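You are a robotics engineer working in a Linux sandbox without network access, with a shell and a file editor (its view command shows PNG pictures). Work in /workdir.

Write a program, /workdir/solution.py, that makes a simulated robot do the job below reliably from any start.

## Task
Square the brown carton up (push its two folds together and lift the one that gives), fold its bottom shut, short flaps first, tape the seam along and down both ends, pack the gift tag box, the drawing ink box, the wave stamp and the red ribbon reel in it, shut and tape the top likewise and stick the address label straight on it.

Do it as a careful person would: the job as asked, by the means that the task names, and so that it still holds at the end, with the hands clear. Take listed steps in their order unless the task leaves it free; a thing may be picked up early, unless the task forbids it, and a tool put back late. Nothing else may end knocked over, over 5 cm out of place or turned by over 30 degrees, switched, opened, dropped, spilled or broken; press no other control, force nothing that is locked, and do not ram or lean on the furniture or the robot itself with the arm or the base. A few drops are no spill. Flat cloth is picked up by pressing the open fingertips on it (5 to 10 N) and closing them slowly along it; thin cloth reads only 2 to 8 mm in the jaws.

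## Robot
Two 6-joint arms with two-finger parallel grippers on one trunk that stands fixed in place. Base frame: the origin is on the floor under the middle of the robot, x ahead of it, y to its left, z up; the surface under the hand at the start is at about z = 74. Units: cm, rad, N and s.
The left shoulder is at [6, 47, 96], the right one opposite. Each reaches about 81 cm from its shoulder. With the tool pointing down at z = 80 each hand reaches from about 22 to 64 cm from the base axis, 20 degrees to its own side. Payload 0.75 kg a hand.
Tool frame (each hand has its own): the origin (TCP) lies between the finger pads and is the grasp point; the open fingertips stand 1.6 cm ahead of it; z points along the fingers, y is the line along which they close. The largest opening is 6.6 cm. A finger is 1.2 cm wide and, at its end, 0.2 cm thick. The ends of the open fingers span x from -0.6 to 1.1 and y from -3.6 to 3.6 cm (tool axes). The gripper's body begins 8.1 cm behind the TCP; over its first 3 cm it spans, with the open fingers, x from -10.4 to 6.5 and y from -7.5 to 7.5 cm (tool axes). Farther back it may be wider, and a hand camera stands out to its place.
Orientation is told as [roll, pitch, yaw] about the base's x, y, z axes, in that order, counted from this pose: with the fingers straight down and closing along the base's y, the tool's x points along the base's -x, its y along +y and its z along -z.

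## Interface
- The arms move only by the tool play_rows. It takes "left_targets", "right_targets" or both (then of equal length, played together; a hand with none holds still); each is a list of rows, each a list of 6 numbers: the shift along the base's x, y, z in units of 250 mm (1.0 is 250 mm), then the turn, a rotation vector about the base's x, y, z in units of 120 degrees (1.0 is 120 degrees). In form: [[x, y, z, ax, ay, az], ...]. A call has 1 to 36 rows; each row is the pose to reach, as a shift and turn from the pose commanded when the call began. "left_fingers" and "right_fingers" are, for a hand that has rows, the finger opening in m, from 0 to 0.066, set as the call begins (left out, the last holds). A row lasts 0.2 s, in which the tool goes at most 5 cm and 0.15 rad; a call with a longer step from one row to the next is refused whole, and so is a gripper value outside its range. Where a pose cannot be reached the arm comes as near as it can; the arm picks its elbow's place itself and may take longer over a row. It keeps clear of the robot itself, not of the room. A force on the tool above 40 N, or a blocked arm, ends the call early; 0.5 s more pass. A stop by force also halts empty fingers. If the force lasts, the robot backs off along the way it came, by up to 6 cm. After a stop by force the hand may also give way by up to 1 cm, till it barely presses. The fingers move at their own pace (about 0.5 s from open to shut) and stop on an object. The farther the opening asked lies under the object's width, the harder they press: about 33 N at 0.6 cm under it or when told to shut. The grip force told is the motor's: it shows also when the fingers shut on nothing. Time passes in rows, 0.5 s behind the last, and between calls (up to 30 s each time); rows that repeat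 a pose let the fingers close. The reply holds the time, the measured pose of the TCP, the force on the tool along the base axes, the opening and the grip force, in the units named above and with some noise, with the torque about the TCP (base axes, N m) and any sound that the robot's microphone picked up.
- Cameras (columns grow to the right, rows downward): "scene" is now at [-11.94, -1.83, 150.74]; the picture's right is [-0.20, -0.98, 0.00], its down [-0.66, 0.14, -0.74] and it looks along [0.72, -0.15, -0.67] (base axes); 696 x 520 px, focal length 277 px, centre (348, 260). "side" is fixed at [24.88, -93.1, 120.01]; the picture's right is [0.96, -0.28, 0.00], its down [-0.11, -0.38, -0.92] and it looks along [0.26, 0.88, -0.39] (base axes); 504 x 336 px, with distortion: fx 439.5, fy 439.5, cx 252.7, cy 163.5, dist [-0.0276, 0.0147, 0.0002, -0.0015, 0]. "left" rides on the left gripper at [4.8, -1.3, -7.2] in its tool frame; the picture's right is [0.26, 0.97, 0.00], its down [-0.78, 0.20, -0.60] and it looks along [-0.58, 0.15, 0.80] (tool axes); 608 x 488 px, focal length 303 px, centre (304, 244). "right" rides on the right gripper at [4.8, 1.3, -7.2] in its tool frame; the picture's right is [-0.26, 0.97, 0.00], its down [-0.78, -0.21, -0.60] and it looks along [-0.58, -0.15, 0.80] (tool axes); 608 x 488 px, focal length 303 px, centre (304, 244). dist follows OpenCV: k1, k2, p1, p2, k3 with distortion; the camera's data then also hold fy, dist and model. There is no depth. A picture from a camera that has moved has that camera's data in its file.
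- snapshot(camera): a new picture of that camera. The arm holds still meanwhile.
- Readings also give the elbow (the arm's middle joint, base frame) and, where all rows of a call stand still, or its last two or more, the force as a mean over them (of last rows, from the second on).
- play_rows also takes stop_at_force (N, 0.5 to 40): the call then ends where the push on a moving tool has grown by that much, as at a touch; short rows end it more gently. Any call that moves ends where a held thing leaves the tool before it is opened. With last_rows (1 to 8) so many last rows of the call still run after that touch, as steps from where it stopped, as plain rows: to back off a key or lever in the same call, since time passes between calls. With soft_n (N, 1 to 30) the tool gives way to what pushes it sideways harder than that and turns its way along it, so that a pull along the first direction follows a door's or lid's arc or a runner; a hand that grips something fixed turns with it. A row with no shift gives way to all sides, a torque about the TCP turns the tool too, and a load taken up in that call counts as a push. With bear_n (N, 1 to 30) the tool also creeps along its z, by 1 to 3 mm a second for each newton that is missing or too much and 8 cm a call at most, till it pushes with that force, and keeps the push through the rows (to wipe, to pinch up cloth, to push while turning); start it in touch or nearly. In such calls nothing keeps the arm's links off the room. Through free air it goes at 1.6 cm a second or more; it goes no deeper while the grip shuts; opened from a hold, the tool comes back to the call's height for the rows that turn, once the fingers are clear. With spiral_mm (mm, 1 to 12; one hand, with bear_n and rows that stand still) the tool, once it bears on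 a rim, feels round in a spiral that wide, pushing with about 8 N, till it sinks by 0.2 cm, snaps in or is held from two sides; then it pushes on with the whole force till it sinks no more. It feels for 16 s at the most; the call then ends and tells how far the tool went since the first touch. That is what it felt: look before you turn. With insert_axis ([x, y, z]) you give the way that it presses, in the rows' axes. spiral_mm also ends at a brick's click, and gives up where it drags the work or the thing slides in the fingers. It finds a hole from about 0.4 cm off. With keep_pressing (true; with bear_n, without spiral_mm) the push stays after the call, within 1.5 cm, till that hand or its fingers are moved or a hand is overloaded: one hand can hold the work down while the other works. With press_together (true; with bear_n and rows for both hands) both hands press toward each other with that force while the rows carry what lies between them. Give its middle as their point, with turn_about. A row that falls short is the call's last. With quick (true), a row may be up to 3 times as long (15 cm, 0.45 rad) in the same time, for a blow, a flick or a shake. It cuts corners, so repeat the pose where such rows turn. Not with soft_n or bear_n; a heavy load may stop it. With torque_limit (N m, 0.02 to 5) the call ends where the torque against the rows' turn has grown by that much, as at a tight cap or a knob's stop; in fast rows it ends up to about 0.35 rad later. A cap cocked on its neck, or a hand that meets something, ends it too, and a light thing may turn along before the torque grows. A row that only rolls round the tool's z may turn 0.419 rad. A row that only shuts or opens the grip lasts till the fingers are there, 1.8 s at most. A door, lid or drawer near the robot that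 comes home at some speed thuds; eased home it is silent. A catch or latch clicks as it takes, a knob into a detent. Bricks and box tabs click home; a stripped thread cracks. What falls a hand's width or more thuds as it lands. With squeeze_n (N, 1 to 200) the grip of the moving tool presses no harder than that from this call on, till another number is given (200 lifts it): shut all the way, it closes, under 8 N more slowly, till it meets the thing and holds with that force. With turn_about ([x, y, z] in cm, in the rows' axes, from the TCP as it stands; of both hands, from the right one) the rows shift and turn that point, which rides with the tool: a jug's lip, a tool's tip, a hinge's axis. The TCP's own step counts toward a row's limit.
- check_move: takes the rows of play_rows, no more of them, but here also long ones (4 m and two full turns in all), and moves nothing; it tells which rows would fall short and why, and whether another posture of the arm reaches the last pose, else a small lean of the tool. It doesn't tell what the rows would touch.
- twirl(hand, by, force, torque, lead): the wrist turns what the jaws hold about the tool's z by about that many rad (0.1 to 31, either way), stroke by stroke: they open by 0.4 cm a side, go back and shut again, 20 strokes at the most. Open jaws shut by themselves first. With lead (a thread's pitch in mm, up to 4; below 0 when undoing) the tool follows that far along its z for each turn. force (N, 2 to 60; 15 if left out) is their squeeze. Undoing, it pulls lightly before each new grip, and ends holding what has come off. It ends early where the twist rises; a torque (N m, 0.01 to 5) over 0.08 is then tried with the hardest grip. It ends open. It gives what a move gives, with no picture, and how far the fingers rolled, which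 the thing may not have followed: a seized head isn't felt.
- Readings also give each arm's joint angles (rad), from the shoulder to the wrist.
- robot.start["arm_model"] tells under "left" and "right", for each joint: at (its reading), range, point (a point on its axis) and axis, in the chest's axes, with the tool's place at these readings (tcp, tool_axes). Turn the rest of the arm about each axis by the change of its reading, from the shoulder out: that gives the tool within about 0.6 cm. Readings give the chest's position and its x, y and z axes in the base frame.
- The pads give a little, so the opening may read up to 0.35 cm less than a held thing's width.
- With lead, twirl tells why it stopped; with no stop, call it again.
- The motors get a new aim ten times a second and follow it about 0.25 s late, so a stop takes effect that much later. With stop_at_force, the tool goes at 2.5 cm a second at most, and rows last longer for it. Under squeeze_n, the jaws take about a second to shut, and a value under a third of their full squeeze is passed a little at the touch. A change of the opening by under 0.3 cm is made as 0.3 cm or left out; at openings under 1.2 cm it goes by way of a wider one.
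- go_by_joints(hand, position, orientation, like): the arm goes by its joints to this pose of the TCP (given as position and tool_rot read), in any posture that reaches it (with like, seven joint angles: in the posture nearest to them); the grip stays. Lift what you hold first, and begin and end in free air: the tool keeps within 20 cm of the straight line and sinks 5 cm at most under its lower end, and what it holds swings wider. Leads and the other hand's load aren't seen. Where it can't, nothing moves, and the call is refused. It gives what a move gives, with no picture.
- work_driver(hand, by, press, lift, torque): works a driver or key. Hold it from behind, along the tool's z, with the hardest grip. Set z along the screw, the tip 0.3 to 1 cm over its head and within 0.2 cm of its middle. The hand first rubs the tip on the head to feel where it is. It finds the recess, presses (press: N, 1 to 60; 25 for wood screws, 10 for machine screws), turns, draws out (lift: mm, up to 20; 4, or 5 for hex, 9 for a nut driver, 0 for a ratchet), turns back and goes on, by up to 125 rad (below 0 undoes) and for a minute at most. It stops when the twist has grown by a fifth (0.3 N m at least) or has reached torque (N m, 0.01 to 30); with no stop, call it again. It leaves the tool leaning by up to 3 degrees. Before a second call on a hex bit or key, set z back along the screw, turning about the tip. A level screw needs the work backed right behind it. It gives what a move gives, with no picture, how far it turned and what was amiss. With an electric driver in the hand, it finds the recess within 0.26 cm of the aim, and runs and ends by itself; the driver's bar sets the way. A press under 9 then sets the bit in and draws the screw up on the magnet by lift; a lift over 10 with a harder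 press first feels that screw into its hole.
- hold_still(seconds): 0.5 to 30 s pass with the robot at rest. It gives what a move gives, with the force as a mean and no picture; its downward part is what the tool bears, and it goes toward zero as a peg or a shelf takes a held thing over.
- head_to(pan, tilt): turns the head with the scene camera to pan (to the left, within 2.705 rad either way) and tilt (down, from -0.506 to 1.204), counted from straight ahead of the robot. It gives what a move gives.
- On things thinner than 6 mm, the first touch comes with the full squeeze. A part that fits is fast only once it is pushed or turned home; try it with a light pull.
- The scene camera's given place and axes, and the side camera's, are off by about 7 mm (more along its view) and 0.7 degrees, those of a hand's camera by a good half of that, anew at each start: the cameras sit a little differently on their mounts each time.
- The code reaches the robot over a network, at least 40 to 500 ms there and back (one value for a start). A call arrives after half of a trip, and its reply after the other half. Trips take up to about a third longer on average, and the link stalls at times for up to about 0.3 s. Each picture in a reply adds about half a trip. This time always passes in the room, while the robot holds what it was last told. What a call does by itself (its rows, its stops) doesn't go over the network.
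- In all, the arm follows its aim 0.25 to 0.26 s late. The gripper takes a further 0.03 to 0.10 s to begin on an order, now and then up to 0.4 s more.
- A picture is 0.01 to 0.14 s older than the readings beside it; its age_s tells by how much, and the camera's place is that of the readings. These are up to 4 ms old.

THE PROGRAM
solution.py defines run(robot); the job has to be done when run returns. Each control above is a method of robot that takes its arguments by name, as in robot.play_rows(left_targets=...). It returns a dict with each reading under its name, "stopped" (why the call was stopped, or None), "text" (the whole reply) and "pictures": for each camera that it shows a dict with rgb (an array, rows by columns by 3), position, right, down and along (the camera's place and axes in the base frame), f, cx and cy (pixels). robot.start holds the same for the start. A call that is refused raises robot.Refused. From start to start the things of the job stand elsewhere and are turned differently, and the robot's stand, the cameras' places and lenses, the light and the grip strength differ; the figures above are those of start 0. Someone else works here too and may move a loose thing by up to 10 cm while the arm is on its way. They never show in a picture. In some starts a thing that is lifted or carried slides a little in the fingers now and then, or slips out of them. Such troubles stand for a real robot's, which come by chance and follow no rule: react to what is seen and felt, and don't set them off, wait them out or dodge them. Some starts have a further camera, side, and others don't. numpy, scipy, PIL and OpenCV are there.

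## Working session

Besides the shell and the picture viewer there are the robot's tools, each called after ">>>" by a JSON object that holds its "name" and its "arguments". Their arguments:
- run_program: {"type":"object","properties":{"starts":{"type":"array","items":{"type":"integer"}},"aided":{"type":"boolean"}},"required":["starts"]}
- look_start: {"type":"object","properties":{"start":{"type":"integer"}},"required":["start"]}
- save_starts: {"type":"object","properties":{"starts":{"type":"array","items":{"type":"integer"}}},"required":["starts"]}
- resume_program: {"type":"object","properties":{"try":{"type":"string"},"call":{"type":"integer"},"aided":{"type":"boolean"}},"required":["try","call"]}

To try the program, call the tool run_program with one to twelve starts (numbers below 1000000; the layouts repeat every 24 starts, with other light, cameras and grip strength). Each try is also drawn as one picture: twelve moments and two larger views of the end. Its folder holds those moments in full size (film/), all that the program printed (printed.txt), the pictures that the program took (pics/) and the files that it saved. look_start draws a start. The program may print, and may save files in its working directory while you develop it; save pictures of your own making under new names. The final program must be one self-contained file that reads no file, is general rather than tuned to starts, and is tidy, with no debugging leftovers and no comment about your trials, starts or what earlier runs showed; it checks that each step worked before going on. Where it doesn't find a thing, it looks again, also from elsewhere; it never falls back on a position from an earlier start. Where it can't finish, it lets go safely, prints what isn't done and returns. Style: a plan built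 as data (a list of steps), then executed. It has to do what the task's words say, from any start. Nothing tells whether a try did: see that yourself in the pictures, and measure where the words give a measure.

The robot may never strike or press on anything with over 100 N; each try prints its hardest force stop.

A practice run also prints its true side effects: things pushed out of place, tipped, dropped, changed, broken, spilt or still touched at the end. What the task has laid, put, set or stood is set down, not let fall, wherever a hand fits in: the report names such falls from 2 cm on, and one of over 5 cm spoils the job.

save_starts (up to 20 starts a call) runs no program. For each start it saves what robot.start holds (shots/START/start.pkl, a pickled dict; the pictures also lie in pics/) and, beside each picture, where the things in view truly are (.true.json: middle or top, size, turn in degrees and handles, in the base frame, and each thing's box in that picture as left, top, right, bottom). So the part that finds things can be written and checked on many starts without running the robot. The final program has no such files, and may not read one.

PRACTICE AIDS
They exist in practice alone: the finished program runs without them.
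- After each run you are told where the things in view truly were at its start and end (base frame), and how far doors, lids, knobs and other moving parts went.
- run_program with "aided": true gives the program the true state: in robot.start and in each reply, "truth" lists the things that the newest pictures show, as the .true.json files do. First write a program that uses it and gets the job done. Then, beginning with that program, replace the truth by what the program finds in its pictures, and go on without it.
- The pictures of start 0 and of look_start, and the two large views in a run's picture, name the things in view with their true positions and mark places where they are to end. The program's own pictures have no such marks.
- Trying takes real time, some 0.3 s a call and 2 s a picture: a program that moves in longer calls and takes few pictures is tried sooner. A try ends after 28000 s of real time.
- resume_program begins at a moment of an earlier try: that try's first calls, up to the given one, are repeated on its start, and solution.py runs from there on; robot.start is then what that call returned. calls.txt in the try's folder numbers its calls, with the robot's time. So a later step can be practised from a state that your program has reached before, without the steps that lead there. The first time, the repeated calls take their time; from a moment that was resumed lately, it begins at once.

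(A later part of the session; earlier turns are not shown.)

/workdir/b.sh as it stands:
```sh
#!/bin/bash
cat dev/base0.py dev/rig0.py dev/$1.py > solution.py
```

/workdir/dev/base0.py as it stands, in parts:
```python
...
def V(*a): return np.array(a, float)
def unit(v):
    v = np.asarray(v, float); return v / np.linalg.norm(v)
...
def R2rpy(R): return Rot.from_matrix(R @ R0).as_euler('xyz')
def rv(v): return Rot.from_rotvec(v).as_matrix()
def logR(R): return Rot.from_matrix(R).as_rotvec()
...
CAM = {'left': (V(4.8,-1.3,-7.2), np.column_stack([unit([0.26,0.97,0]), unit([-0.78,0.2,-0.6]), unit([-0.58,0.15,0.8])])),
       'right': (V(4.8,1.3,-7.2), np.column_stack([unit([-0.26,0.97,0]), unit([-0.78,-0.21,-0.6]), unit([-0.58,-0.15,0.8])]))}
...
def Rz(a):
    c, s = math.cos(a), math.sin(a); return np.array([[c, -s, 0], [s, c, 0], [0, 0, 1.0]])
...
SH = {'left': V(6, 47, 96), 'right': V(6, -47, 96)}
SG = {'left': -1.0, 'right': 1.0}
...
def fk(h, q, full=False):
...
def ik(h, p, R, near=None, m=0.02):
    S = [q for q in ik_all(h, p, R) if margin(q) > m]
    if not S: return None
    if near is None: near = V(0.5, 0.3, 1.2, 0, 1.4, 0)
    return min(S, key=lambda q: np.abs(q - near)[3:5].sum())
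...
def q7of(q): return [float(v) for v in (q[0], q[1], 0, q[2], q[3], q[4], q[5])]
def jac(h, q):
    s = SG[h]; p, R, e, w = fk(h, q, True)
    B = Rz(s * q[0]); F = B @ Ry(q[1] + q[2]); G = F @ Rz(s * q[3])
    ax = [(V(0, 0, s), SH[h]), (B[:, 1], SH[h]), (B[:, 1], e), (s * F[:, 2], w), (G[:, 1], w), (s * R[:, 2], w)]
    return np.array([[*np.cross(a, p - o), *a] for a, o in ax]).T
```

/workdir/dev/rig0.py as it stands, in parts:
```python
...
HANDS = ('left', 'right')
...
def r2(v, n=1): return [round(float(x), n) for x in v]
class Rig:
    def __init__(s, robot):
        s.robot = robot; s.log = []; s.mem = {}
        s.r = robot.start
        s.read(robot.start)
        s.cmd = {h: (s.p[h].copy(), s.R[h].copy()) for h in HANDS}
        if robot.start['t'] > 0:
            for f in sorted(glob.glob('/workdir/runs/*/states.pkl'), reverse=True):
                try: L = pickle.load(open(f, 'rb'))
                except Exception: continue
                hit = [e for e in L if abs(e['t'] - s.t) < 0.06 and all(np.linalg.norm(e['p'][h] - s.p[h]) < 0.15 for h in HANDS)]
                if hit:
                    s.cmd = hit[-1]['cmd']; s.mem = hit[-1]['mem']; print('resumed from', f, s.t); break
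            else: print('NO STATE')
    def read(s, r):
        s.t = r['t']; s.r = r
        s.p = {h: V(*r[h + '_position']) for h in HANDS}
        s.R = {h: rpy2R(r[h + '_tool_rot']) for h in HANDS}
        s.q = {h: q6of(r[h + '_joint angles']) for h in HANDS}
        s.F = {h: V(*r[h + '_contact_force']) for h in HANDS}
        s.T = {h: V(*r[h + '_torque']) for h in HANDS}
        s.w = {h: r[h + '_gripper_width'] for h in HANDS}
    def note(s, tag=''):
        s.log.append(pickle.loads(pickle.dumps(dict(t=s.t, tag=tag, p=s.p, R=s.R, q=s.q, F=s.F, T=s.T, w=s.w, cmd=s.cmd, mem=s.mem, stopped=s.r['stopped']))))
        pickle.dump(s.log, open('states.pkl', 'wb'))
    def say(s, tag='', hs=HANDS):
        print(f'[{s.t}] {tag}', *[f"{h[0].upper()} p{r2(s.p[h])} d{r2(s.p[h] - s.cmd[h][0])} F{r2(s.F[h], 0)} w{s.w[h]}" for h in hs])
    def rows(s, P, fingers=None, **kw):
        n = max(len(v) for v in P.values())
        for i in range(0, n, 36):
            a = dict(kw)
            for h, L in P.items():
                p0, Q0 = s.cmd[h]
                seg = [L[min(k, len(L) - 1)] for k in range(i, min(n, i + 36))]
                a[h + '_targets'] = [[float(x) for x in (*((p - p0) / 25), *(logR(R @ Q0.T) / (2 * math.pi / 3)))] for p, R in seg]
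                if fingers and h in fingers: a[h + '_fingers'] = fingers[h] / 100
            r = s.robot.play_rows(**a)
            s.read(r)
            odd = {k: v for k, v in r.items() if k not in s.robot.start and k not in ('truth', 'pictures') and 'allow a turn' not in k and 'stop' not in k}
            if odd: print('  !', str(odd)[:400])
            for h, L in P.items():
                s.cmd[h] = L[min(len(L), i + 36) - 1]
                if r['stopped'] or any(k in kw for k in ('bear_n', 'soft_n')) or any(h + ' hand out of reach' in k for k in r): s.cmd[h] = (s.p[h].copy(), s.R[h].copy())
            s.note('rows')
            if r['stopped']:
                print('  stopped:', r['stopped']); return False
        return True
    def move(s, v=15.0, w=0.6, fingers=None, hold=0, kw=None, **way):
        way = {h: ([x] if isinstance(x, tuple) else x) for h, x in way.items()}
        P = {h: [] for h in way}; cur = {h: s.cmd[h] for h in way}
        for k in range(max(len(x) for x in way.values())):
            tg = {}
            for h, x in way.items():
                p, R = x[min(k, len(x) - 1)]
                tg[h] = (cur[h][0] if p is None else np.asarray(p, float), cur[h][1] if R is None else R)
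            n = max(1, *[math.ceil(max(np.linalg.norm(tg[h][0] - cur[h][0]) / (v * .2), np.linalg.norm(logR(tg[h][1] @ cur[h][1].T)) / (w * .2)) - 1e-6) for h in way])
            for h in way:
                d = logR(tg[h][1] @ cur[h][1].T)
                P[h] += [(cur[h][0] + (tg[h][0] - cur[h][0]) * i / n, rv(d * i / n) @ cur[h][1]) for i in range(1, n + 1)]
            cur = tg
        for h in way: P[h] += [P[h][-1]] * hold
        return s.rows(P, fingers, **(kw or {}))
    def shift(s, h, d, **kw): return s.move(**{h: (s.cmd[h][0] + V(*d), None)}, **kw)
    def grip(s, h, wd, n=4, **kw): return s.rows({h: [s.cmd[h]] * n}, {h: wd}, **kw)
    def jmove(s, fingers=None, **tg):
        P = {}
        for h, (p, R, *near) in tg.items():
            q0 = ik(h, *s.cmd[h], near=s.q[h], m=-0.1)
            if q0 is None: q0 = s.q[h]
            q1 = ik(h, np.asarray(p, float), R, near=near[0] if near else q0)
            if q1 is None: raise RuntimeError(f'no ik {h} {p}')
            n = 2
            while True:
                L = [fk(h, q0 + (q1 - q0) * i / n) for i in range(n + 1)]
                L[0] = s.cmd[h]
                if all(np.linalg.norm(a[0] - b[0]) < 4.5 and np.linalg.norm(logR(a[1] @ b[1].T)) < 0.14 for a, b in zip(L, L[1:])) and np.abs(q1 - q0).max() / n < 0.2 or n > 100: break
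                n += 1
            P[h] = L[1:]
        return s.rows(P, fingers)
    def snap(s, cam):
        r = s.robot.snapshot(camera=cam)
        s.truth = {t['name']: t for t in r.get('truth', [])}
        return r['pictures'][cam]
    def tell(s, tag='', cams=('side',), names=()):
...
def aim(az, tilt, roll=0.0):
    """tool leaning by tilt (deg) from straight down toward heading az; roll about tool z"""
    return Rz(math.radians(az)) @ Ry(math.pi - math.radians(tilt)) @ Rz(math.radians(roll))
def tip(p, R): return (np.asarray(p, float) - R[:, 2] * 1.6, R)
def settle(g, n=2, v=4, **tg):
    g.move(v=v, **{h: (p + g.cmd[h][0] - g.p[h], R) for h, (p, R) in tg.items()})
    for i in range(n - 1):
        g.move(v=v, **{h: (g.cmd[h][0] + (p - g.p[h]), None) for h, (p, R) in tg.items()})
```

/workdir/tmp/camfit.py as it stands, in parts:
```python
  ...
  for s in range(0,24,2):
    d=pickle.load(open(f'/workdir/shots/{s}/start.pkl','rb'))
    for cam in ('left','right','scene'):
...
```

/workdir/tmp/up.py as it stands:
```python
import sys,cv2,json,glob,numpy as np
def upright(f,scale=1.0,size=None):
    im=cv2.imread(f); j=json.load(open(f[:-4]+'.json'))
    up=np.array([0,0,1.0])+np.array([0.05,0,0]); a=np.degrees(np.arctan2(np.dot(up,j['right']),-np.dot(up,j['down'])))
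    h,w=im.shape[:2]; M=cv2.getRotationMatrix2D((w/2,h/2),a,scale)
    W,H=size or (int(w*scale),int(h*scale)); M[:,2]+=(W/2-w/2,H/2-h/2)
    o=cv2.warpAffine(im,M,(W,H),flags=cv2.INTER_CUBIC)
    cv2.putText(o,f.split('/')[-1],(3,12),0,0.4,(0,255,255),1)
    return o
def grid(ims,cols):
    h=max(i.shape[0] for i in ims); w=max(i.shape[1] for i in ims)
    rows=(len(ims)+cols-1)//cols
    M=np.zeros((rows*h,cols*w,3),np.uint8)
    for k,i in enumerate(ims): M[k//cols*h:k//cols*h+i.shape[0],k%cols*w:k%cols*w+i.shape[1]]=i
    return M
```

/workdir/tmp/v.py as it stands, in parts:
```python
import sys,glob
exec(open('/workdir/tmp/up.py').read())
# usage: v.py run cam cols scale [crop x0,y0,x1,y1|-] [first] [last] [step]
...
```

View /workdir/tmp/m.png

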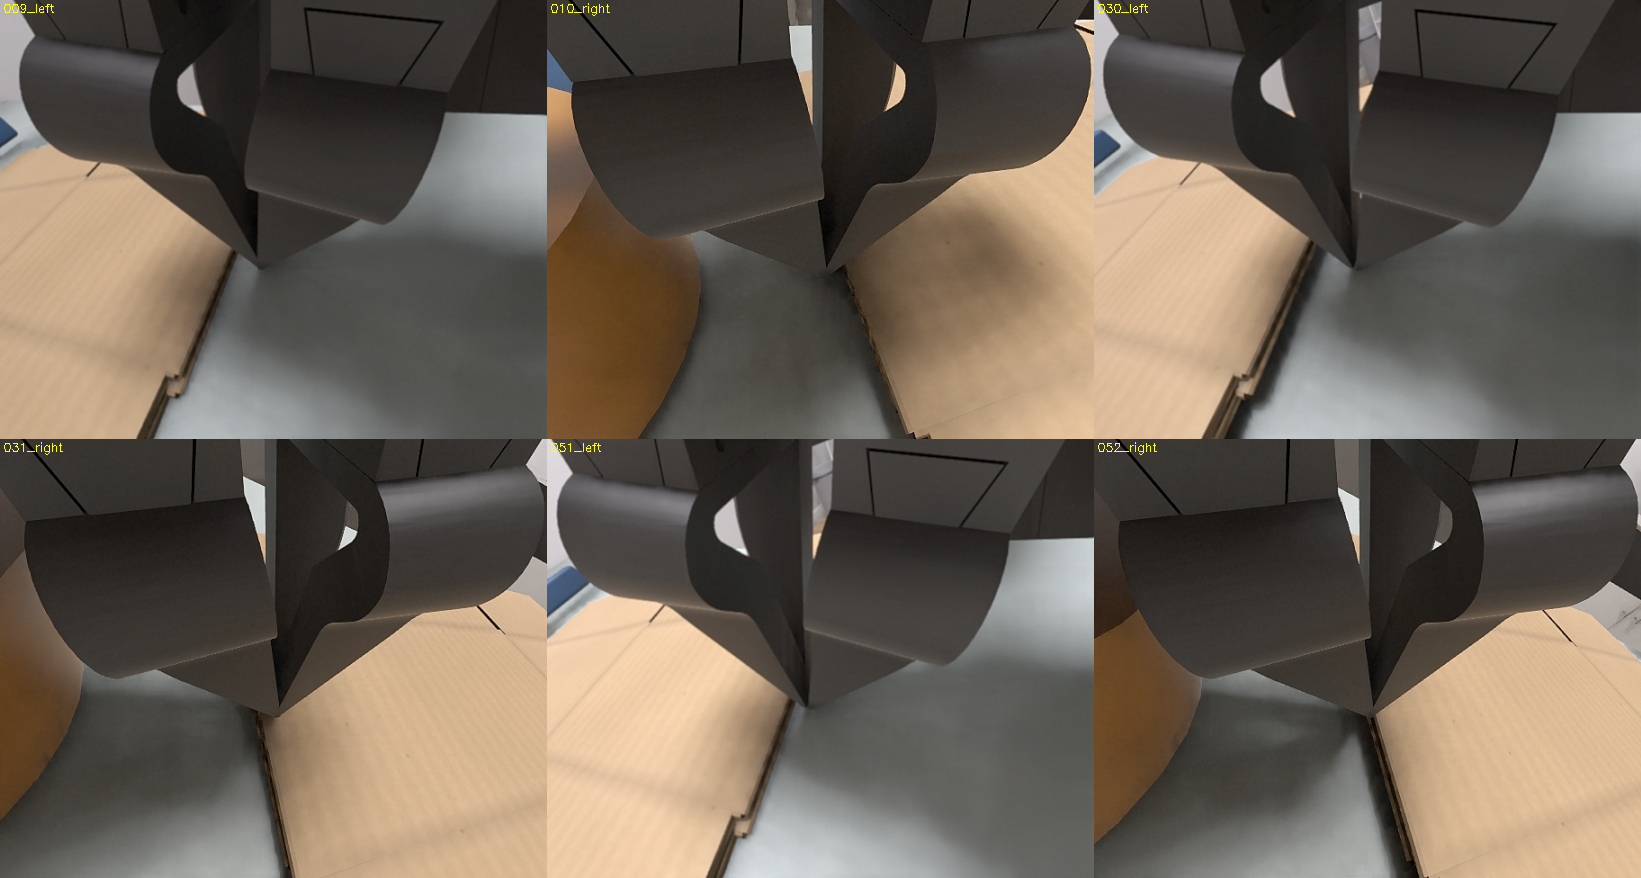

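```bash
cd /workdir && cat >> dev/rig0.py <<'E'
def gbj(g, h, p, R, near=None):
    q = ik(h, np.asarray(p, float), R, near=near)
    r = g.robot.go_by_joints(hand=h, position=list(map(float, p)), orientation=list(map(float, R2rpy(R))), like=q7of(q))
    g.read(r); g.cmd[h] = (np.asarray(p, float), R); g.note('gbj')
E
cat > dev/e1.py <<'E'
def run(robot):
    g=Rig(robot); rng=np.random.default_rng(int(g.p['left'][0]*100))
    robot.head_to(pan=-0.15,tilt=0.9)
    g.snap('scene'); t=g.truth['brown carton back wall']; u=unit(V(*t['centre'])*V(1,1,0)-V(*t['pivot'])*V(1,1,0))
    mid=V(*t['pivot'])+17*u
    gbj(g,'left',(40,40,100),aim(-10,0,0)); gbj(g,'right',(40,-40,100),aim(10,0,0))
    shots=[]
    for h in HANDS:
        k=0
        while k<22:
            p=mid+V(rng.uniform(-14,8),rng.uniform(-22,22),rng.uniform(17,30))
            az=math.degrees(math.atan2(*(p-SH[h])[1::-1]))
            R=aim(az+rng.uniform(-70,70),rng.uniform(-10,60),rng.uniform(-150,150))
            q=ik(h,p,R,m=0.15)
            if q is None or q[4]<0.3 or abs(q[3])>1.3: continue
            c,C=CAM[h]; d=(R@C).T@(mid-(p+R@c))
            if d[2]<0 or abs(d[0]/d[2])>.25 or not -0.55<d[1]/d[2]<-0.05: continue
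            k+=1
            g.jmove(**{h:(p,R)})
            pic=g.snap(h); shots.append((h,pic,g.q[h].copy(),g.F[h].copy(),g.T[h].copy(),g.p[h].copy(),g.R[h].copy(),q))
            if k%3==0:
                g.shift(h,rng.uniform(-2,2,3),v=3,hold=3); g.read(robot.hold_still(seconds=2)); g.note('still')
        g.jmove(**{h:((40,40*(1 if h=='left' else -1),100),aim(0,0,0))})
    pickle.dump((shots,t),open('shots.pkl','wb'))
E
./b.sh e1
```

```text
(no output)
```

>>> {"name": "run_program", "arguments": {"starts": [9,11], "aided": true}}

```text
start 9: the program ran to its end; ended at 241 s after 123 calls; force stops 0; side effects: none; picture: runs/009_start9/film.png
truly, at the start (base frame, cm): brown carton middle [48.0, -14.0, 74.2], turned -90.0 degrees; gift tag box middle [38.0, 5.5, 75.5], turned -86.0 degrees; brown carton inside top [43.5, -14.0, 81.3], turned -90.0 degrees; drawing ink box middle [36.0, 16.8, 76.7], turned -38.0 degrees; wave stamp middle [50.5, 2.0, 75.3], turned 99.0 degrees; red ribbon reel middle [48.4, 10.6, 75.2], turned 56.0 degrees; address label middle [60.5, 9.0, 81.5], turned -90.0 degrees; brown carton back bottom flap middle [39.4, -28.0, 75.1], turned to 0.0 degrees (shut 90.0, open 0.0); brown carton back wall middle [48.0, -28.0, 75.1], turned to 178.0 degrees (shut 90.0, open 0.0); brown carton back top flap middle [56.6, -28.0, 75.1], turned to 0.0 degrees (shut 90.0, open 0.0); brown carton front bottom flap middle [39.4, -14.0, 74.2], turned to 0.0 degrees (shut 90.0, open 0.0); brown carton left bottom flap middle [39.8, -11.0, 74.8], turned to 0.0 degrees (shut 90.0, open 0.0); brown carton left wall middle [48.0, -11.0, 74.8], turned to 2.0 degrees (shut 90.0, open 0.0); brown carton front top flap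 middle [56.6, -14.0, 74.2], turned to 0.0 degrees (shut 90.0, open 0.0); brown carton left top flap middle [56.2, -11.0, 74.8], turned to 0.0 degrees (shut 90.0, open 0.0); blue tape gun middle [51.4, -49.3, 76.9], turned 5.0 degrees
truly, at the end (base frame, cm): brown carton middle [48.0, -14.0, 74.2], turned -90.0 degrees; gift tag box middle [38.0, 5.5, 75.5], turned -86.0 degrees; brown carton inside top [43.5, -14.0, 81.3], turned -90.0 degrees; drawing ink box middle [36.0, 16.8, 76.7], turned -38.0 degrees; wave stamp middle [50.5, 2.0, 75.3], turned 99.0 degrees; red ribbon reel middle [48.4, 10.6, 75.2], turned 56.0 degrees; address label middle [60.5, 9.0, 81.5], turned -90.0 degrees; brown carton back bottom flap middle [39.4, -28.0, 75.1], turned to 0.0 degrees (shut 90.0, open 0.0); blue tape gun middle [51.4, -49.3, 76.9], turned 5.0 degrees; brown carton back wall middle [48.0, -28.0, 75.1], turned to 178.0 degrees (shut 90.0, open 0.0); brown carton back top flap middle [56.6, -28.0, 75.1], turned to 0.0 degrees (shut 90.0, open 0.0); brown carton front bottom flap middle [39.4, -14.0, 74.2], turned to 0.0 degrees (shut 90.0, open 0.0); brown carton left bottom flap middle [39.8, -11.0, 74.8], turned to 0.0 degrees (shut 90.0, open 0.0); brown carton left wall middle [48.0, -11.0, 74.8], turned to 2.0 degrees (shut 90.0, open 0.0); brown carton front top flap middle [56.6, -14.0, 74.2], turned to 0.0 degrees (shut 90.0, open 0.0); brown carton left top flap middle [56.2, -11.0, 74.8], turned to 0.0 degrees (shut 90.0, open 0.0)
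truly, parts that move: brown carton back bottom flap turns from 90 (shut) to 0 (open) degrees: 0 at the start, 0 to 0 on the way, 0 at the end; brown carton back wall turns from 90 (shut) to 0 (open) degrees: 178 at the start, 178 to 178 on the way, 178 at the end; brown carton back top flap turns from 90 (shut) to 0 (open) degrees: 0 at the start, 0 to 0 on the way, 0 at the end; brown carton front bottom flap turns from 90 (shut) to 0 (open) degrees: 0 at the start, 0 to 0 on the way, 0 at the end; brown carton left bottom flap turns from 90 (shut) to 0 (open) degrees: 0 at the start, 0 to 0 on the way, 0 at the end; brown carton left wall turns from 90 (shut) to 0 (open) degrees: 2 at the start, 2 to 2 on the way, 2 at the end; brown carton front top flap turns from 90 (shut) to 0 (open) degrees: 0 at the start, 0 to 0 on the way, 0 at the end; brown carton left top flap turns from 90 (shut) to 0 (open) degrees: 0 at the start, 0 to 0 on the way, 0 at the end
  ! {'left_mean force': [-3.22, 2.83, -0.96], 'right_mean force': [3.33, 0.8, 0.27]}
  ! {'left_mean force': [-3.92, 10.91, -0.67], 'right_mean force': [-0.01, 0.19, -0.73]}
  ! {'left_mean force': [4.23, -4.94, -0.14], 'right_mean force': [0.0, -0.05, -0.44]}
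  ! {'left_mean force': [-3.4, 7.28, -0.3], 'right_mean force': [0.9, 0.11, -0.21]}
  ! {'left_mean force': [-2.05, 3.24, -2.17], 'right_mean force': [0.33, 0.14, -0.22]}
  ! {'left_mean force': [-5.45, 7.13, -2.18], 'right_mean force': [0.33, -0.17, 0.07]}
  ! {'left_mean force': [-4.56, 6.69, -2.4], 'right_mean force': [0.32, -0.02, 0.12]}
  ! {'left_mean force': [2.01, -0.37, -0.16], 'right_mean force': [0.77, -0.01, 2.03]}
  ! {'left_mean force': [1.3, -0.21, 0.08], 'right_mean force': [1.38, 1.7, 1.5]}
  ! {'left_mean force': [0.94, -0.62, 0.0], 'right_mean force': [-4.33, -3.61, -0.51]}
  ! {'left_mean force': [0.76, -0.44, -0.05], 'right_mean force': [5.2, -0.23, 0.35]}
  ! {'left_mean force': [0.54, -0.3, -0.34], 'right_mean force': [-4.94, -0.32, -1.24]}
  ! {'left_mean force': [0.36, -0.13, -0.05], 'right_mean force': [-4.06, -0.13, -0.83]}
  ! {'left_mean force': [0.32, -0.32, 0.18], 'right_mean force': [-6.35, -4.78, -2.47]}

start 11: the program ran to its end; ended at 302 s after 124 calls; force stops 0; side effects: none; picture: runs/009_start11/film.png
truly, at the start (base frame, cm): brown carton middle [45.2, -12.1, 74.2], turned -89.0 degrees; gift tag box middle [38.0, 5.5, 75.5], turned -86.0 degrees; brown carton inside top [40.8, -12.2, 81.3], turned -89.0 degrees; drawing ink box middle [35.9, 14.9, 76.7], turned -153.0 degrees; wave stamp middle [48.6, 5.9, 75.3], turned 8.0 degrees; red ribbon reel middle [45.7, 13.6, 75.2], turned 172.0 degrees; address label middle [60.5, 9.0, 81.5], turned -90.0 degrees; brown carton back wall middle [45.4, -26.1, 75.1], turned to 178.0 degrees (shut 90.0, open 0.0); brown carton back bottom flap middle [36.8, -26.2, 75.1], turned to 0.0 degrees (shut 90.0, open 0.0); brown carton right wall middle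 [45.4, -29.2, 74.4], turned to 2.0 degrees (shut 90.0, open 0.0); brown carton right bottom flap middle [37.2, -29.2, 74.4], turned to -0.0 degrees (shut 90.0, open 0.0); brown carton back top flap middle [54.0, -26.0, 75.1], turned to 0.0 degrees (shut 90.0, open 0.0); brown carton right top flap middle [53.7, -29.0, 74.4], turned to -0.0 degrees (shut 90.0, open 0.0); brown carton front bottom flap middle [36.6, -12.2, 74.2], turned to 0.0 degrees (shut 90.0, open 0.0); brown carton left wall middle [45.2, -9.1, 74.8], turned to 2.0 degrees (shut 90.0, open 0.0); brown carton left bottom flap middle [36.9, -9.2, 74.8], turned to 0.0 degrees (shut 90.0, open 0.0)
truly, at the end (base frame, cm): brown carton middle [45.2, -12.1, 74.2], turned -89.0 degrees; gift tag box middle [38.0, 5.5, 75.5], turned -86.0 degrees; brown carton inside top [40.8, -12.2, 81.3], turned -89.0 degrees; drawing ink box middle [35.9, 14.9, 76.7], turned -153.0 degrees; wave stamp middle [48.6, 5.9, 75.3], turned 8.0 degrees; red ribbon reel middle [45.7, 13.6, 75.2], turned 172.0 degrees; address label middle [60.5, 9.0, 81.5], turned -90.0 degrees; brown carton right bottom flap middle [37.2, -29.2, 74.4], turned to -0.0 degrees (shut 90.0, open 0.0); brown carton right wall middle [45.4, -29.2, 74.4], turned to 2.0 degrees (shut 90.0, open 0.0); blue tape gun middle [51.4, -49.3, 76.9], turned 5.0 degrees; brown carton back bottom flap middle [36.8, -26.2, 75.1], turned to 0.0 degrees (shut 90.0, open 0.0); brown carton back wall middle [45.4, -26.1, 75.1], turned to 178.0 degrees (shut 90.0, open 0.0); brown carton right top flap middle [53.7, -29.0, 74.4], turned to -0.0 degrees (shut 90.0, open 0.0); brown carton back top flap middle [54.0, -26.0, 75.1], turned to 0.0 degrees (shut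 90.0, open 0.0); brown carton front bottom flap middle [36.6, -12.2, 74.2], turned to 0.0 degrees (shut 90.0, open 0.0); brown carton left bottom flap middle [36.9, -9.2, 74.8], turned to 0.0 degrees (shut 90.0, open 0.0)
truly, parts that move: brown carton back wall turns from 90 (shut) to 0 (open) degrees: 178 at the start, 178 to 178 on the way, 178 at the end; brown carton back bottom flap turns from 90 (shut) to 0 (open) degrees: 0 at the start, 0 to 0 on the way, 0 at the end; brown carton right wall turns from 90 (shut) to 0 (open) degrees: 2 at the start, 2 to 2 on the way, 2 at the end; brown carton right bottom flap turns from 90 (shut) to 0 (open) degrees: -0 at the start, -0 to -0 on the way, -0 at the end; brown carton back top flap turns from 90 (shut) to 0 (open) degrees: 0 at the start, 0 to 0 on the way, 0 at the end; brown carton right top flap turns from 90 (shut) to 0 (open) degrees: -0 at the start, -0 to -0 on the way, -0 at the end; brown carton front bottom flap turns from 90 (shut) to 0 (open) degrees: 0 at the start, 0 to 0 on the way, 0 at the end; brown carton left wall turns from 90 (shut) to 0 (open) degrees: 2 at the start, 2 to 2 on the way, 2 at the end
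  ! {'left_mean force': [4.14, -8.73, 0.81], 'right_mean force': [1.69, 0.33, -0.37]}
  ! {'left_mean force': [-2.77, 4.59, -0.2], 'right_mean force': [1.07, 0.37, -0.23]}
  ! {'left_mean force': [-4.18, 5.04, -1.35], 'right_mean force': [0.7, 0.07, -0.47]}
  ! {'left_mean force': [-5.32, 3.55, 0.61], 'right_mean force': [0.26, 0.02, -0.21]}
  ! {'left_mean force': [-4.06, 4.66, 0.55], 'right_mean force': [0.24, -0.02, 0.16]}
  ! {'left_mean force': [2.31, -3.86, -1.66], 'right_mean force': [-0.05, 0.17, 0.07]}
  ! {'left hand out of reach, approached as far as the arm can': 'row 4 (row 4: the arm is stretched; short by 0.6 cm and 0.0 rad)'}
  ! {'left_mean force': [2.42, -0.73, -0.41], 'right_mean force': [2.15, 1.83, 0.92]}
  ! {'left_mean force': [1.15, -0.18, -0.3], 'right_mean force': [4.99, 3.9, -0.21]}
  ! {'left_mean force': [1.0, -0.23, 0.0], 'right_mean force': [1.38, 2.54, 0.63]}
  ! {'left_mean force': [0.5, -0.04, -0.3], 'right_mean force': [-4.92, -3.07, -1.85]}
  ! {'left_mean force': [0.03, -0.02, 0.24], 'right_mean force': [-4.03, -1.27, -1.32]}
  ! {'left_mean force': [-0.06, -0.11, 0.28], 'right_mean force': [-2.97, -3.81, -0.8]}
  ! {'left_mean force': [-0.02, -0.12, 0.19], 'right_mean force': [5.03, 6.92, 2.15]}
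```

```bash
cd /workdir; cat > tmp/t.py <<'E'
exec(open('/workdir/dev/base0.py').read())
import glob
np.set_printoptions(precision=3,suppress=True,linewidth=170)
f='/workdir/runs/009_start9/states.pkl'
L=pickle.load(open(f,'rb'))
h='right'; last=None; n=0
for e in L:
    q=e['q'][h]; qc=ik(h,*e['cmd'][h],near=q,m=-.1)
    J=jac(h,q); tau=J.T@np.r_[e['F'][h]/100,e['T'][h]]; tau2=(J[:3].T@e['F'][h])/100+J[3:].T@e['T'][h]
    if last is not None and (np.abs(qc-last).max()>1e-3 or e['tag']=='still') and n<24 and e['t']>120:
        n+=1
        print(e['tag'][:2],np.sign(qc-last).astype(int),np.round(1000*(q-qc)).astype(int),np.round(tau2,2),np.round(e['p'][h]-e['cmd'][h][0],2))
    last=qc
E
python3 tmp/t.py
```

```text
ro [ 1  1 -1 -1  1  1] [ 6  8 17  5 -3 -4] [ 0.03  1.19  2.29  0.16  2.11 -0.03] [-0.48  0.16 -0.85]
ro [ 1 -1  1 -1 -1 -1] [-3 25  1  7  2 -1] [ 0.24  0.4  -1.49 -0.2  -0.94  0.04] [-0.05 -0.11 -1.19]
ro [ 1 -1  1 -1 -1 -1] [-2 26 -2  2  2  0] [ 0.73  0.12 -1.23 -0.09 -0.74 -0.02] [ 0.   -0.13 -0.98]
ro [-1  1 -1  1  1 -1] [  4  -1  13 -12   2   3] [ 0.41  0.26  1.48 -0.1   0.75 -0.03] [-0.53 -0.17 -0.43]
ro [-1  1  1  1 -1 -1] [ 4  8 -5 -5  2  4] [ 0.55 -0.69 -0.81  0.3  -0.03 -0.02] [-0.01  0.09 -0.22]
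st [0 0 0 0 0 0] [ 4 10 -4 -5  2  4] [ 0.32 -0.57 -0.25  0.12  0.19 -0.03] [-0.05  0.07 -0.3 ]
ro [ 1  1 -1 -1  1  1] [ 4 10 15  8 -5  1] [-0.16  0.72  1.89  0.07  1.51 -0.03] [-0.35  0.16 -0.91]
ro [-1 -1  1  1 -1  1] [ 2 33 -3 -9  6 -3] [-0.21 -0.07 -1.84 -0.11 -1.28 -0.04] [-0.04 -0.09 -1.41]
ro [ 1  1 -1 -1 -1  1] [ 1  6 10  3  1 -5] [-0.21 -0.23  0.59  0.01  0.64  0.02] [-0.37 -0.12 -0.59]
ro [-1 -1  1 -1 -1 -1] [ 4 11  2 -1  0  3] [ 0.4  -0.44 -0.88  0.09 -0.39 -0.01] [-0.2   0.05 -0.59]
st [0 0 0 0 0 0] [ 4 11  2 -1  0  3] [ 0.11 -0.61 -0.61 -0.   -0.1   0.01] [-0.21  0.02 -0.64]
ro [-1 -1  1  1  1  1] [ -6  32 -11  -2  -5  -8] [-0.03 -0.21 -1.55 -0.25 -1.15 -0.02] [ 0.56  0.1  -0.91]
ro [-1  1 -1  1 -1 -1] [ 1 12  9 -9 -1  5] [ 0.07 -0.25  1.12 -0.    1.09  0.01] [-0.18 -0.17 -0.79]
ro [ 1  1 -1  1  1  1] [ -4   0  20  -1  -6 -11] [-0.18  0.48  1.83 -0.15  1.05 -0.02] [-0.16 -0.37 -0.63]
ro [ 1  1 -1  1 -1  1] [ -4   7  20  -1  -3 -10] [ 0.14  0.26  1.49  0.02  1.16 -0.01] [-0.22 -0.46 -0.82]
st [0 0 0 0 0 0] [ -4   7  18   1  -3 -10] [-0.3   0.03  0.84 -0.17  0.76 -0.02] [-0.19 -0.41 -0.81]
ro [-1  1 -1  1  1  1] [ 0  6 15 -5 -2 -7] [-0.08  0.66  1.95 -0.18  1.32  0.  ] [-0.2  -0.19 -0.66]
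ro [ 1 -1  1 -1 -1  1] [ 3 23 -7 10 18 -4] [ 0.32  0.22 -1.26 -0.   -0.86 -0.  ] [-0.41 -0.08 -0.84]
ro [-1 -1 -1  1  1 -1] [  3  19  16 -12   1  10] [-0.13  0.83  0.31 -0.24 -0.4  -0.03] [-0.36 -0.1  -1.34]
ro [ 1 -1  1  1 -1 -1] [ 0 21 -1 -8  5  8] [-0.71  0.34 -1.19  0.21 -0.83  0.03] [ 0.   -0.11 -0.89]
st [0 0 0 0 0 0] [ 0 21  1 -8  5  8] [-0.5   0.27 -1.    0.19 -0.72 -0.01] [-0.03 -0.1  -0.89]
ro [ 1  1  1 -1 -1 -1] [-2  9 -1  3 -1 11] [-0.07 -0.64 -0.72 -0.2   0.13  0.05] [-0.03 -0.08 -0.35]
ro [-1 -1 -1  1  1  1] [ 6 30 13 -7 -3 -5] [ 0.02  1.26  0.82  0.05 -0.14 -0.03] [-0.37 -0.05 -1.55]
ro [-1  1 -1  1  1 -1] [  4  18  -2 -12   0   9] [ 0.4   0.48  1.62 -0.01  0.84 -0.02] [ 0.04 -0.06 -0.67]
```

```bash
cd /workdir && cat > tmp/t.py <<'E'
exec(open('/workdir/dev/base0.py').read())
exec(open('/workdir/tmp/up.py').read())
ims=[]
for s in range(24):
    d=pickle.load(open(f'/workdir/shots/{s}/start.pkl','rb')); p=d['pictures']['scene']
    k=2.6
    ys=np.arange(45,-75,-1/k); xs=np.arange(100,12,-1/k)
    Y,X=np.meshgrid(ys,xs); P=np.dstack([X,Y,np.full_like(X,74)])-p['position']
    z=P@p['along']; u=p['cx']+p['f']*(P@p['right'])/z; v=p['cy']+p['f']*(P@p['down'])/z
    im=cv2.remap(p['rgb'][:,:,::-1].copy(),u.astype('f4'),v.astype('f4'),cv2.INTER_LINEAR)
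    cv2.putText(im,f"{s} f{p['f']:.0f}",(3,12),0,0.45,(0,255,255),1); ims.append(im)
cv2.imwrite('/workdir/tmp/m.png',grid(ims,6))
E
python3 tmp/t.py
```

```text
(no output)
```

View /workdir/tmp/m.png

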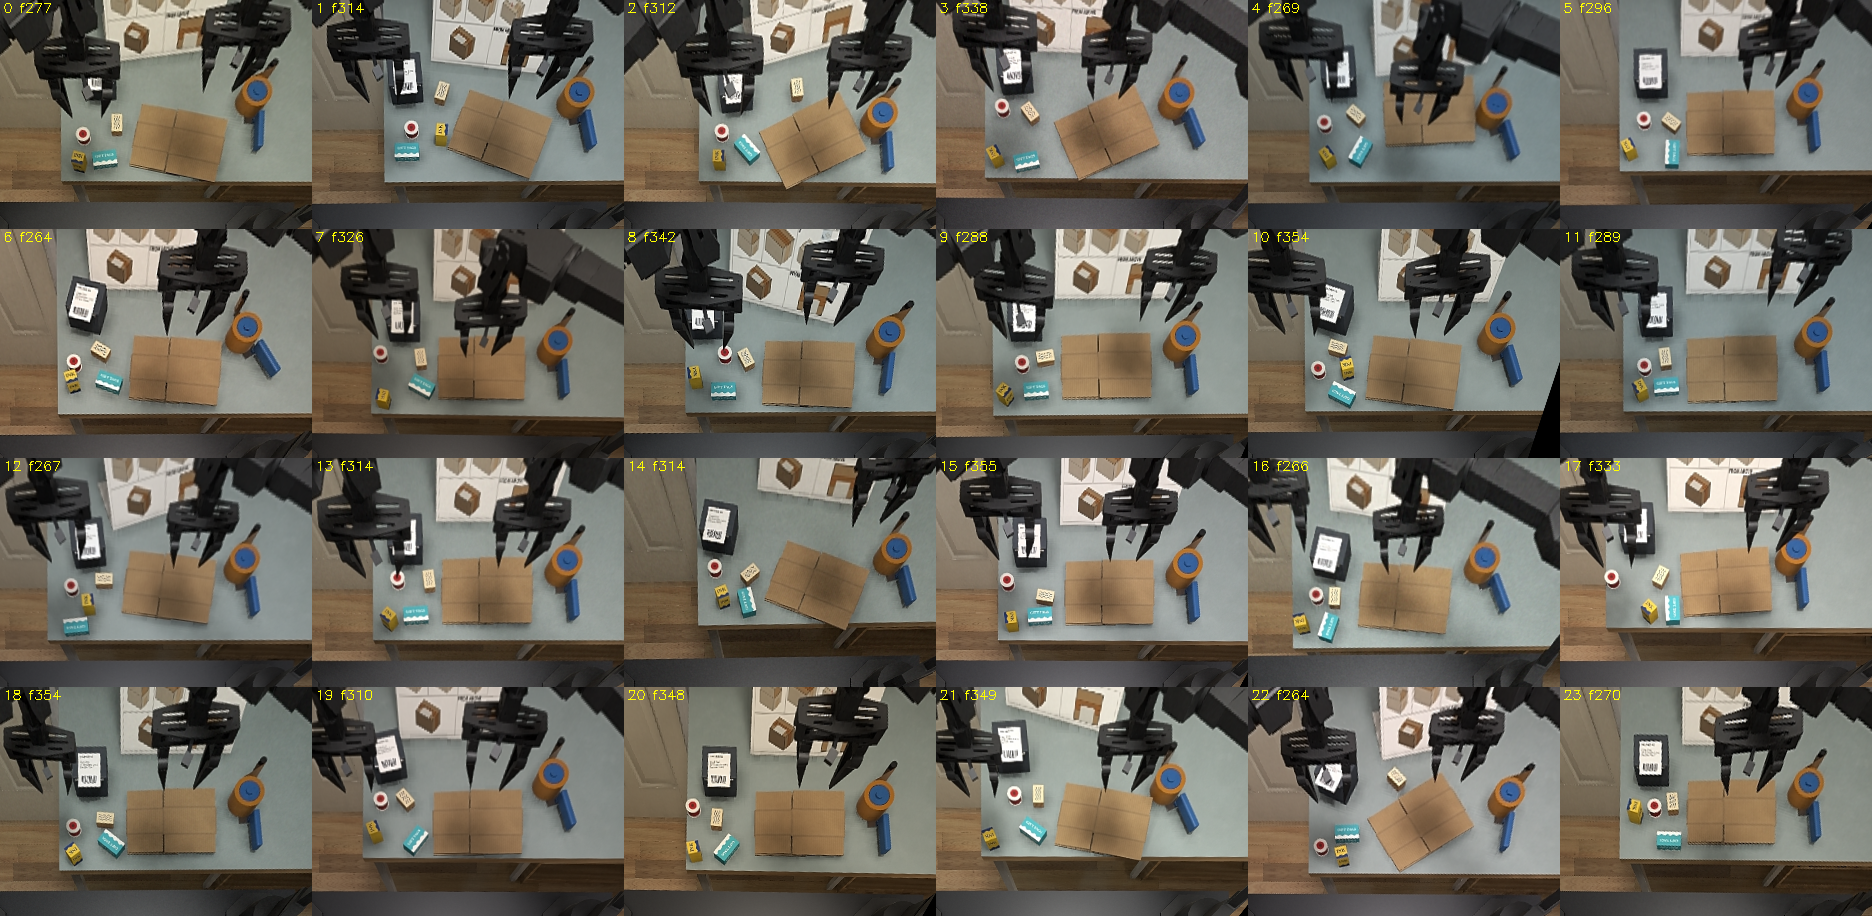

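```bash
cd /workdir && cat > tmp/t.py <<'E'
exec(open('/workdir/dev/base0.py').read())
import glob
np.set_printoptions(precision=3,suppress=True,linewidth=170)
for f in sorted(glob.glob('/workdir/runs/009*/states.pkl')):
 L=pickle.load(open(f,'rb'))
 for h in ('left','right'):
  last=None; X=[];Y=[];T=[]
  for e in L:
    q=e['q'][h]; qc=ik(h,*e['cmd'][h],near=q,m=-.1)
    if qc is None: continue
    if last is not None and np.abs(qc-last).max()>0.2 and e['tag']=='rows':
        p,R,el,w=fk(h,q,True); J=jac(h,q); d=Rz(SG[h]*q[0])[:,0]
        X.append([*np.clip((qc-last)/0.03,-1,1),np.dot(el-SH[h],d)/30,np.dot(w-el,d)/30,np.dot(p-w,d)/20,-J[2,3]/20,-J[2,4]/20]);Y.append(1000*(q-qc))
    last=qc
  X=np.array(X);Y=np.array(Y); o=f[-20:-11]+h[0]
  for j,cols in enumerate([[0],[1,6,7,8],[2,7,8],[3,9],[4,10],[5]]):
    A=X[:,cols]; k=np.linalg.lstsq(A,Y[:,j],rcond=None)[0]
    o+=f' |{np.round(k,1)} r{np.std(A@k-Y[:,j]):.1f}'
  print(o)
E
python3 tmp/t.py
```

```text
9_start11l |[-0.5] r2.2 |[-19.1  29.6  -7.7  28.4] r4.7 |[-17.4   9.9 -24.3] r16.2 |[-1.5 18.3] r3.3 |[-7.7 22.5] r15.7 |[-4.] r4.2
9_start11r |[-1.8] r1.9 |[-12.9  17.    9.3   3.3] r2.7 |[-6.4  6.2  1.9] r4.2 |[-2.8 13.7] r2.9 |[-2.8  4.7] r2.7 |[-4.4] r3.4
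09_start9l |[-0.7] r3.2 |[-18.8  49.9 -15.2  -2.1] r7.4 |[-5.6  0.2  9.4] r13.2 |[-2.  10.7] r4.1 |[-2.3  5. ] r7.1 |[-4.1] r5.7
09_start9r |[-0.9] r3.2 |[-10.9  -1.6  19.2  -4.8] r5.1 |[-10.3   6.    5.5] r7.1 |[-4.8  5.3] r3.3 |[-4.1  4.7] r5.5 |[-5.6] r3.4
```

```bash
cd /workdir && python3 - <<'E'
s=open('dev/rig0.py').read()
s=s.replace("""        s.cmd = {h: (s.p[h].copy(), s.R[h].copy()) for h in HANDS}
        if robot""","""        s.cmd = {h: (s.p[h].copy(), s.R[h].copy()) for h in HANDS}
        s.des = dict(s.cmd); s.lag = {h: np.zeros(6) for h in HANDS}; s.push = {h: np.zeros(3) for h in HANDS}
        if robot""")
s=s.replace("s.cmd = hit[-1]['cmd']; s.mem","s.cmd = hit[-1]['cmd']; s.des = hit[-1]['des']; s.lag = hit[-1]['lag']; s.push = hit[-1]['push']; s.mem")
s=s.replace("cmd=s.cmd, mem","cmd=s.cmd, des=s.des, lag=s.lag, push=s.push, mem")
s=s.replace("d{r2(s.p[h] - s.cmd[h][0])}","d{r2(s.p[h] - s.des[h][0])}")
a=s.index("    def rows(s"); b=s.index("    def move(s")
s=s[:a]+'''    def aim_for(s, h, L, f0, f1):
        out = []; q0 = ik(h, *s.des[h], near=s.q[h], m=-0.2)
        if q0 is None: q0 = s.q[h]
        lag = s.lag[h]
        for i, (p, R) in enumerate(L):
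            q = ik(h, p, R, near=q0, m=-0.2)
            if q is None: out.append(((p, R), lag)); continue
            lag = np.clip(lag + (q - q0) / 0.012, -1, 1); q0 = q
            f = f0 + (f1 - f0) * min(1, (i + 1) / min(len(L), 4))
            J = jac(h, q)
            out.append((fk(h, q + FRIC * lag - sag(h, q, J) + J[:3].T @ f / 100 / KQ), lag))
        return out
    def rows(s, P, fingers=None, push=None, **kw):
        n = max(len(v) for v in P.values())
        C = {h: s.aim_for(h, L + [L[-1]] * (n - len(L)), s.push[h], V(*(push or {}).get(h, s.push[h]))) for h, L in P.items()}
        for h in P:
            s.push[h] = V(*(push or {}).get(h, s.push[h]))
            P[h] = P[h] + [P[h][-1]] * (n - len(P[h]))
        i = 0
        while i < n:
            prev = {h: C[h][i - 1][0] if i else s.cmd[h] for h in P}
            if any(np.linalg.norm(C[h][i][0][0] - prev[h][0]) > 4.95 or np.linalg.norm(logR(C[h][i][0][1] @ prev[h][1].T)) > 0.148 for h in P):
                for h in P:
                    (p, R), lag = C[h][i]
                    C[h].insert(i, (((p + prev[h][0]) / 2, rv(logR(R @ prev[h][1].T) / 2) @ prev[h][1]), lag)); P[h].insert(i, P[h][i])
                n += 1
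            else: i += 1
        for i in range(0, n, 36):
            a = dict(kw)
            for h in P:
                p0, Q0 = s.cmd[h]
                a[h + '_targets'] = [[float(x) for x in (*((p - p0) / 25), *(logR(R @ Q0.T) / (2 * math.pi / 3)))] for (p, R), _ in C[h][i:i + 36]]
                if fingers and h in fingers: a[h + '_fingers'] = fingers[h] / 100
            r = s.robot.play_rows(**a)
            s.read(r)
            odd = {k: v for k, v in r.items() if k not in s.robot.start and k not in ('truth', 'pictures') and 'allow a turn' not in k and 'stop' not in k and 'mean force' not in k}
            if odd: print('  !', str(odd)[:400])
            k = min(n, i + 36) - 1
            for h in P:
                s.cmd[h], s.lag[h] = C[h][k]; s.des[h] = P[h][k]
                if r['stopped'] or any(k in kw for k in ('bear_n', 'soft_n')) or any(h + ' hand out of reach' in k for k in r):
                    s.cmd[h] = s.des[h] = (s.p[h].copy(), s.R[h].copy()); s.push[h] = np.zeros(3)
            s.note('rows')
            if r['stopped']:
                print('  stopped:', r['stopped'][:90]); return False
        return True
'''+s[b:]
s=s.replace("def move(s, v=15.0, w=0.6, fingers=None, hold=0, kw=None, **way):","def move(s, v=15.0, w=0.6, fingers=None, hold=0, kw=None, push=None, **way):")
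s=s.replace("cur = {h: s.cmd[h] for h in way}","cur = {h: s.des[h] for h in way}").replace("return s.rows(P, fingers, **(kw or {}))","return s.rows(P, fingers, push, **(kw or {}))")
s=s.replace("(s.cmd[h][0] + V(*d), None)","(s.des[h][0] + V(*d), None)").replace("s.rows({h: [s.cmd[h]] * n}","s.rows({h: [s.des[h]] * n}")
s=s.replace("q0 = ik(h, *s.cmd[h], near=s.q[h], m=-0.1)","q0 = ik(h, *s.des[h], near=s.q[h], m=-0.1)").replace("L[0] = s.cmd[h]","L[0] = s.des[h]")
s=s.replace("class Rig:","""FRIC = V(1.5, 10, 7, 3, 3, 4) / 1000
KQ = V(70, 220, 170, 35, 70, 20)
def sag(h, q, J):
    p, R, e, w = fk(h, q, True); d = Rz(SG[h] * q[0])[:, 0]
    a, b, c = np.dot(e - SH[h], d) / 30, np.dot(w - e, d) / 30, np.dot(p - w, d) / 20
    return V(0, 12 * a + 11 * b + 3 * c, 6 * b + 3 * c, -J[2, 3] * 0.55, -J[2, 4] * 0.25, 0) / 1000
class Rig:""")
s=s.replace("g.cmd[h] = (np.asarray(p, float), R); g.note","g.cmd[h] = (np.asarray(p, float), R); g.des[h] = (g.p[h].copy(), g.R[h].copy()); g.note")
a=s.index("def settle"); b=s.index("def gbj")
s=s[:a]+s[b:]
s+='''def home(g):
    for h in HANDS: gbj(g, h, g.p[h] + V(0, 0, 1), g.R[h], near=g.q[h])
'''
open('dev/rig0.py','w').write(s)
E
cat > dev/e1.py <<'E'
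def run(robot):
    g=Rig(robot); home(g)
    robot.head_to(pan=-0.35,tilt=0.9)
    H=V(46.5,-51.9,76.9); R=aim(22,0,0)
    g.jmove(right=(H+V(0,0,8),R),left=((40,10,100),aim(-50,10,0))); g.say('above')
    g.move(right=(H+V(3,1.2,8),R));g.move(right=(H+V(3,1.2,0),R),v=8); g.say('at'); g.snap('right')
    g.grip('right',0); g.say('grip')
    g.shift('right',(0,0,8),v=5,hold=3); g.tell('lift',('right','scene','side'),('gun',))
    g.shift('right',(-3,-17,0),v=10); g.tell('moved',('scene',),('gun',))
    g.shift('right',(0,0,-8),v=5); g.grip('right',6.6); g.shift('right',(0,0,12)); g.tell('down',('scene',),('gun',))
    g.jmove(right=((45,-48,80),aim(0,0,0)),fingers={'right':0})
    g.move(right=((45,-48,76),None),v=5); g.say('near')
    for f in ((0,0,-5),(0,0,-10),(0,0,-20),(0,8,-20),(0,-8,-20),(8,0,-20),(-8,0,-20),(0,0,0)):
        g.move(right=((45,-48,75.8),None),push={'right':f},hold=4); g.say(str(f),('right',))
    g.shift('right',(0,0,8))
E
./b.sh e1
```

```text
(no output)
```

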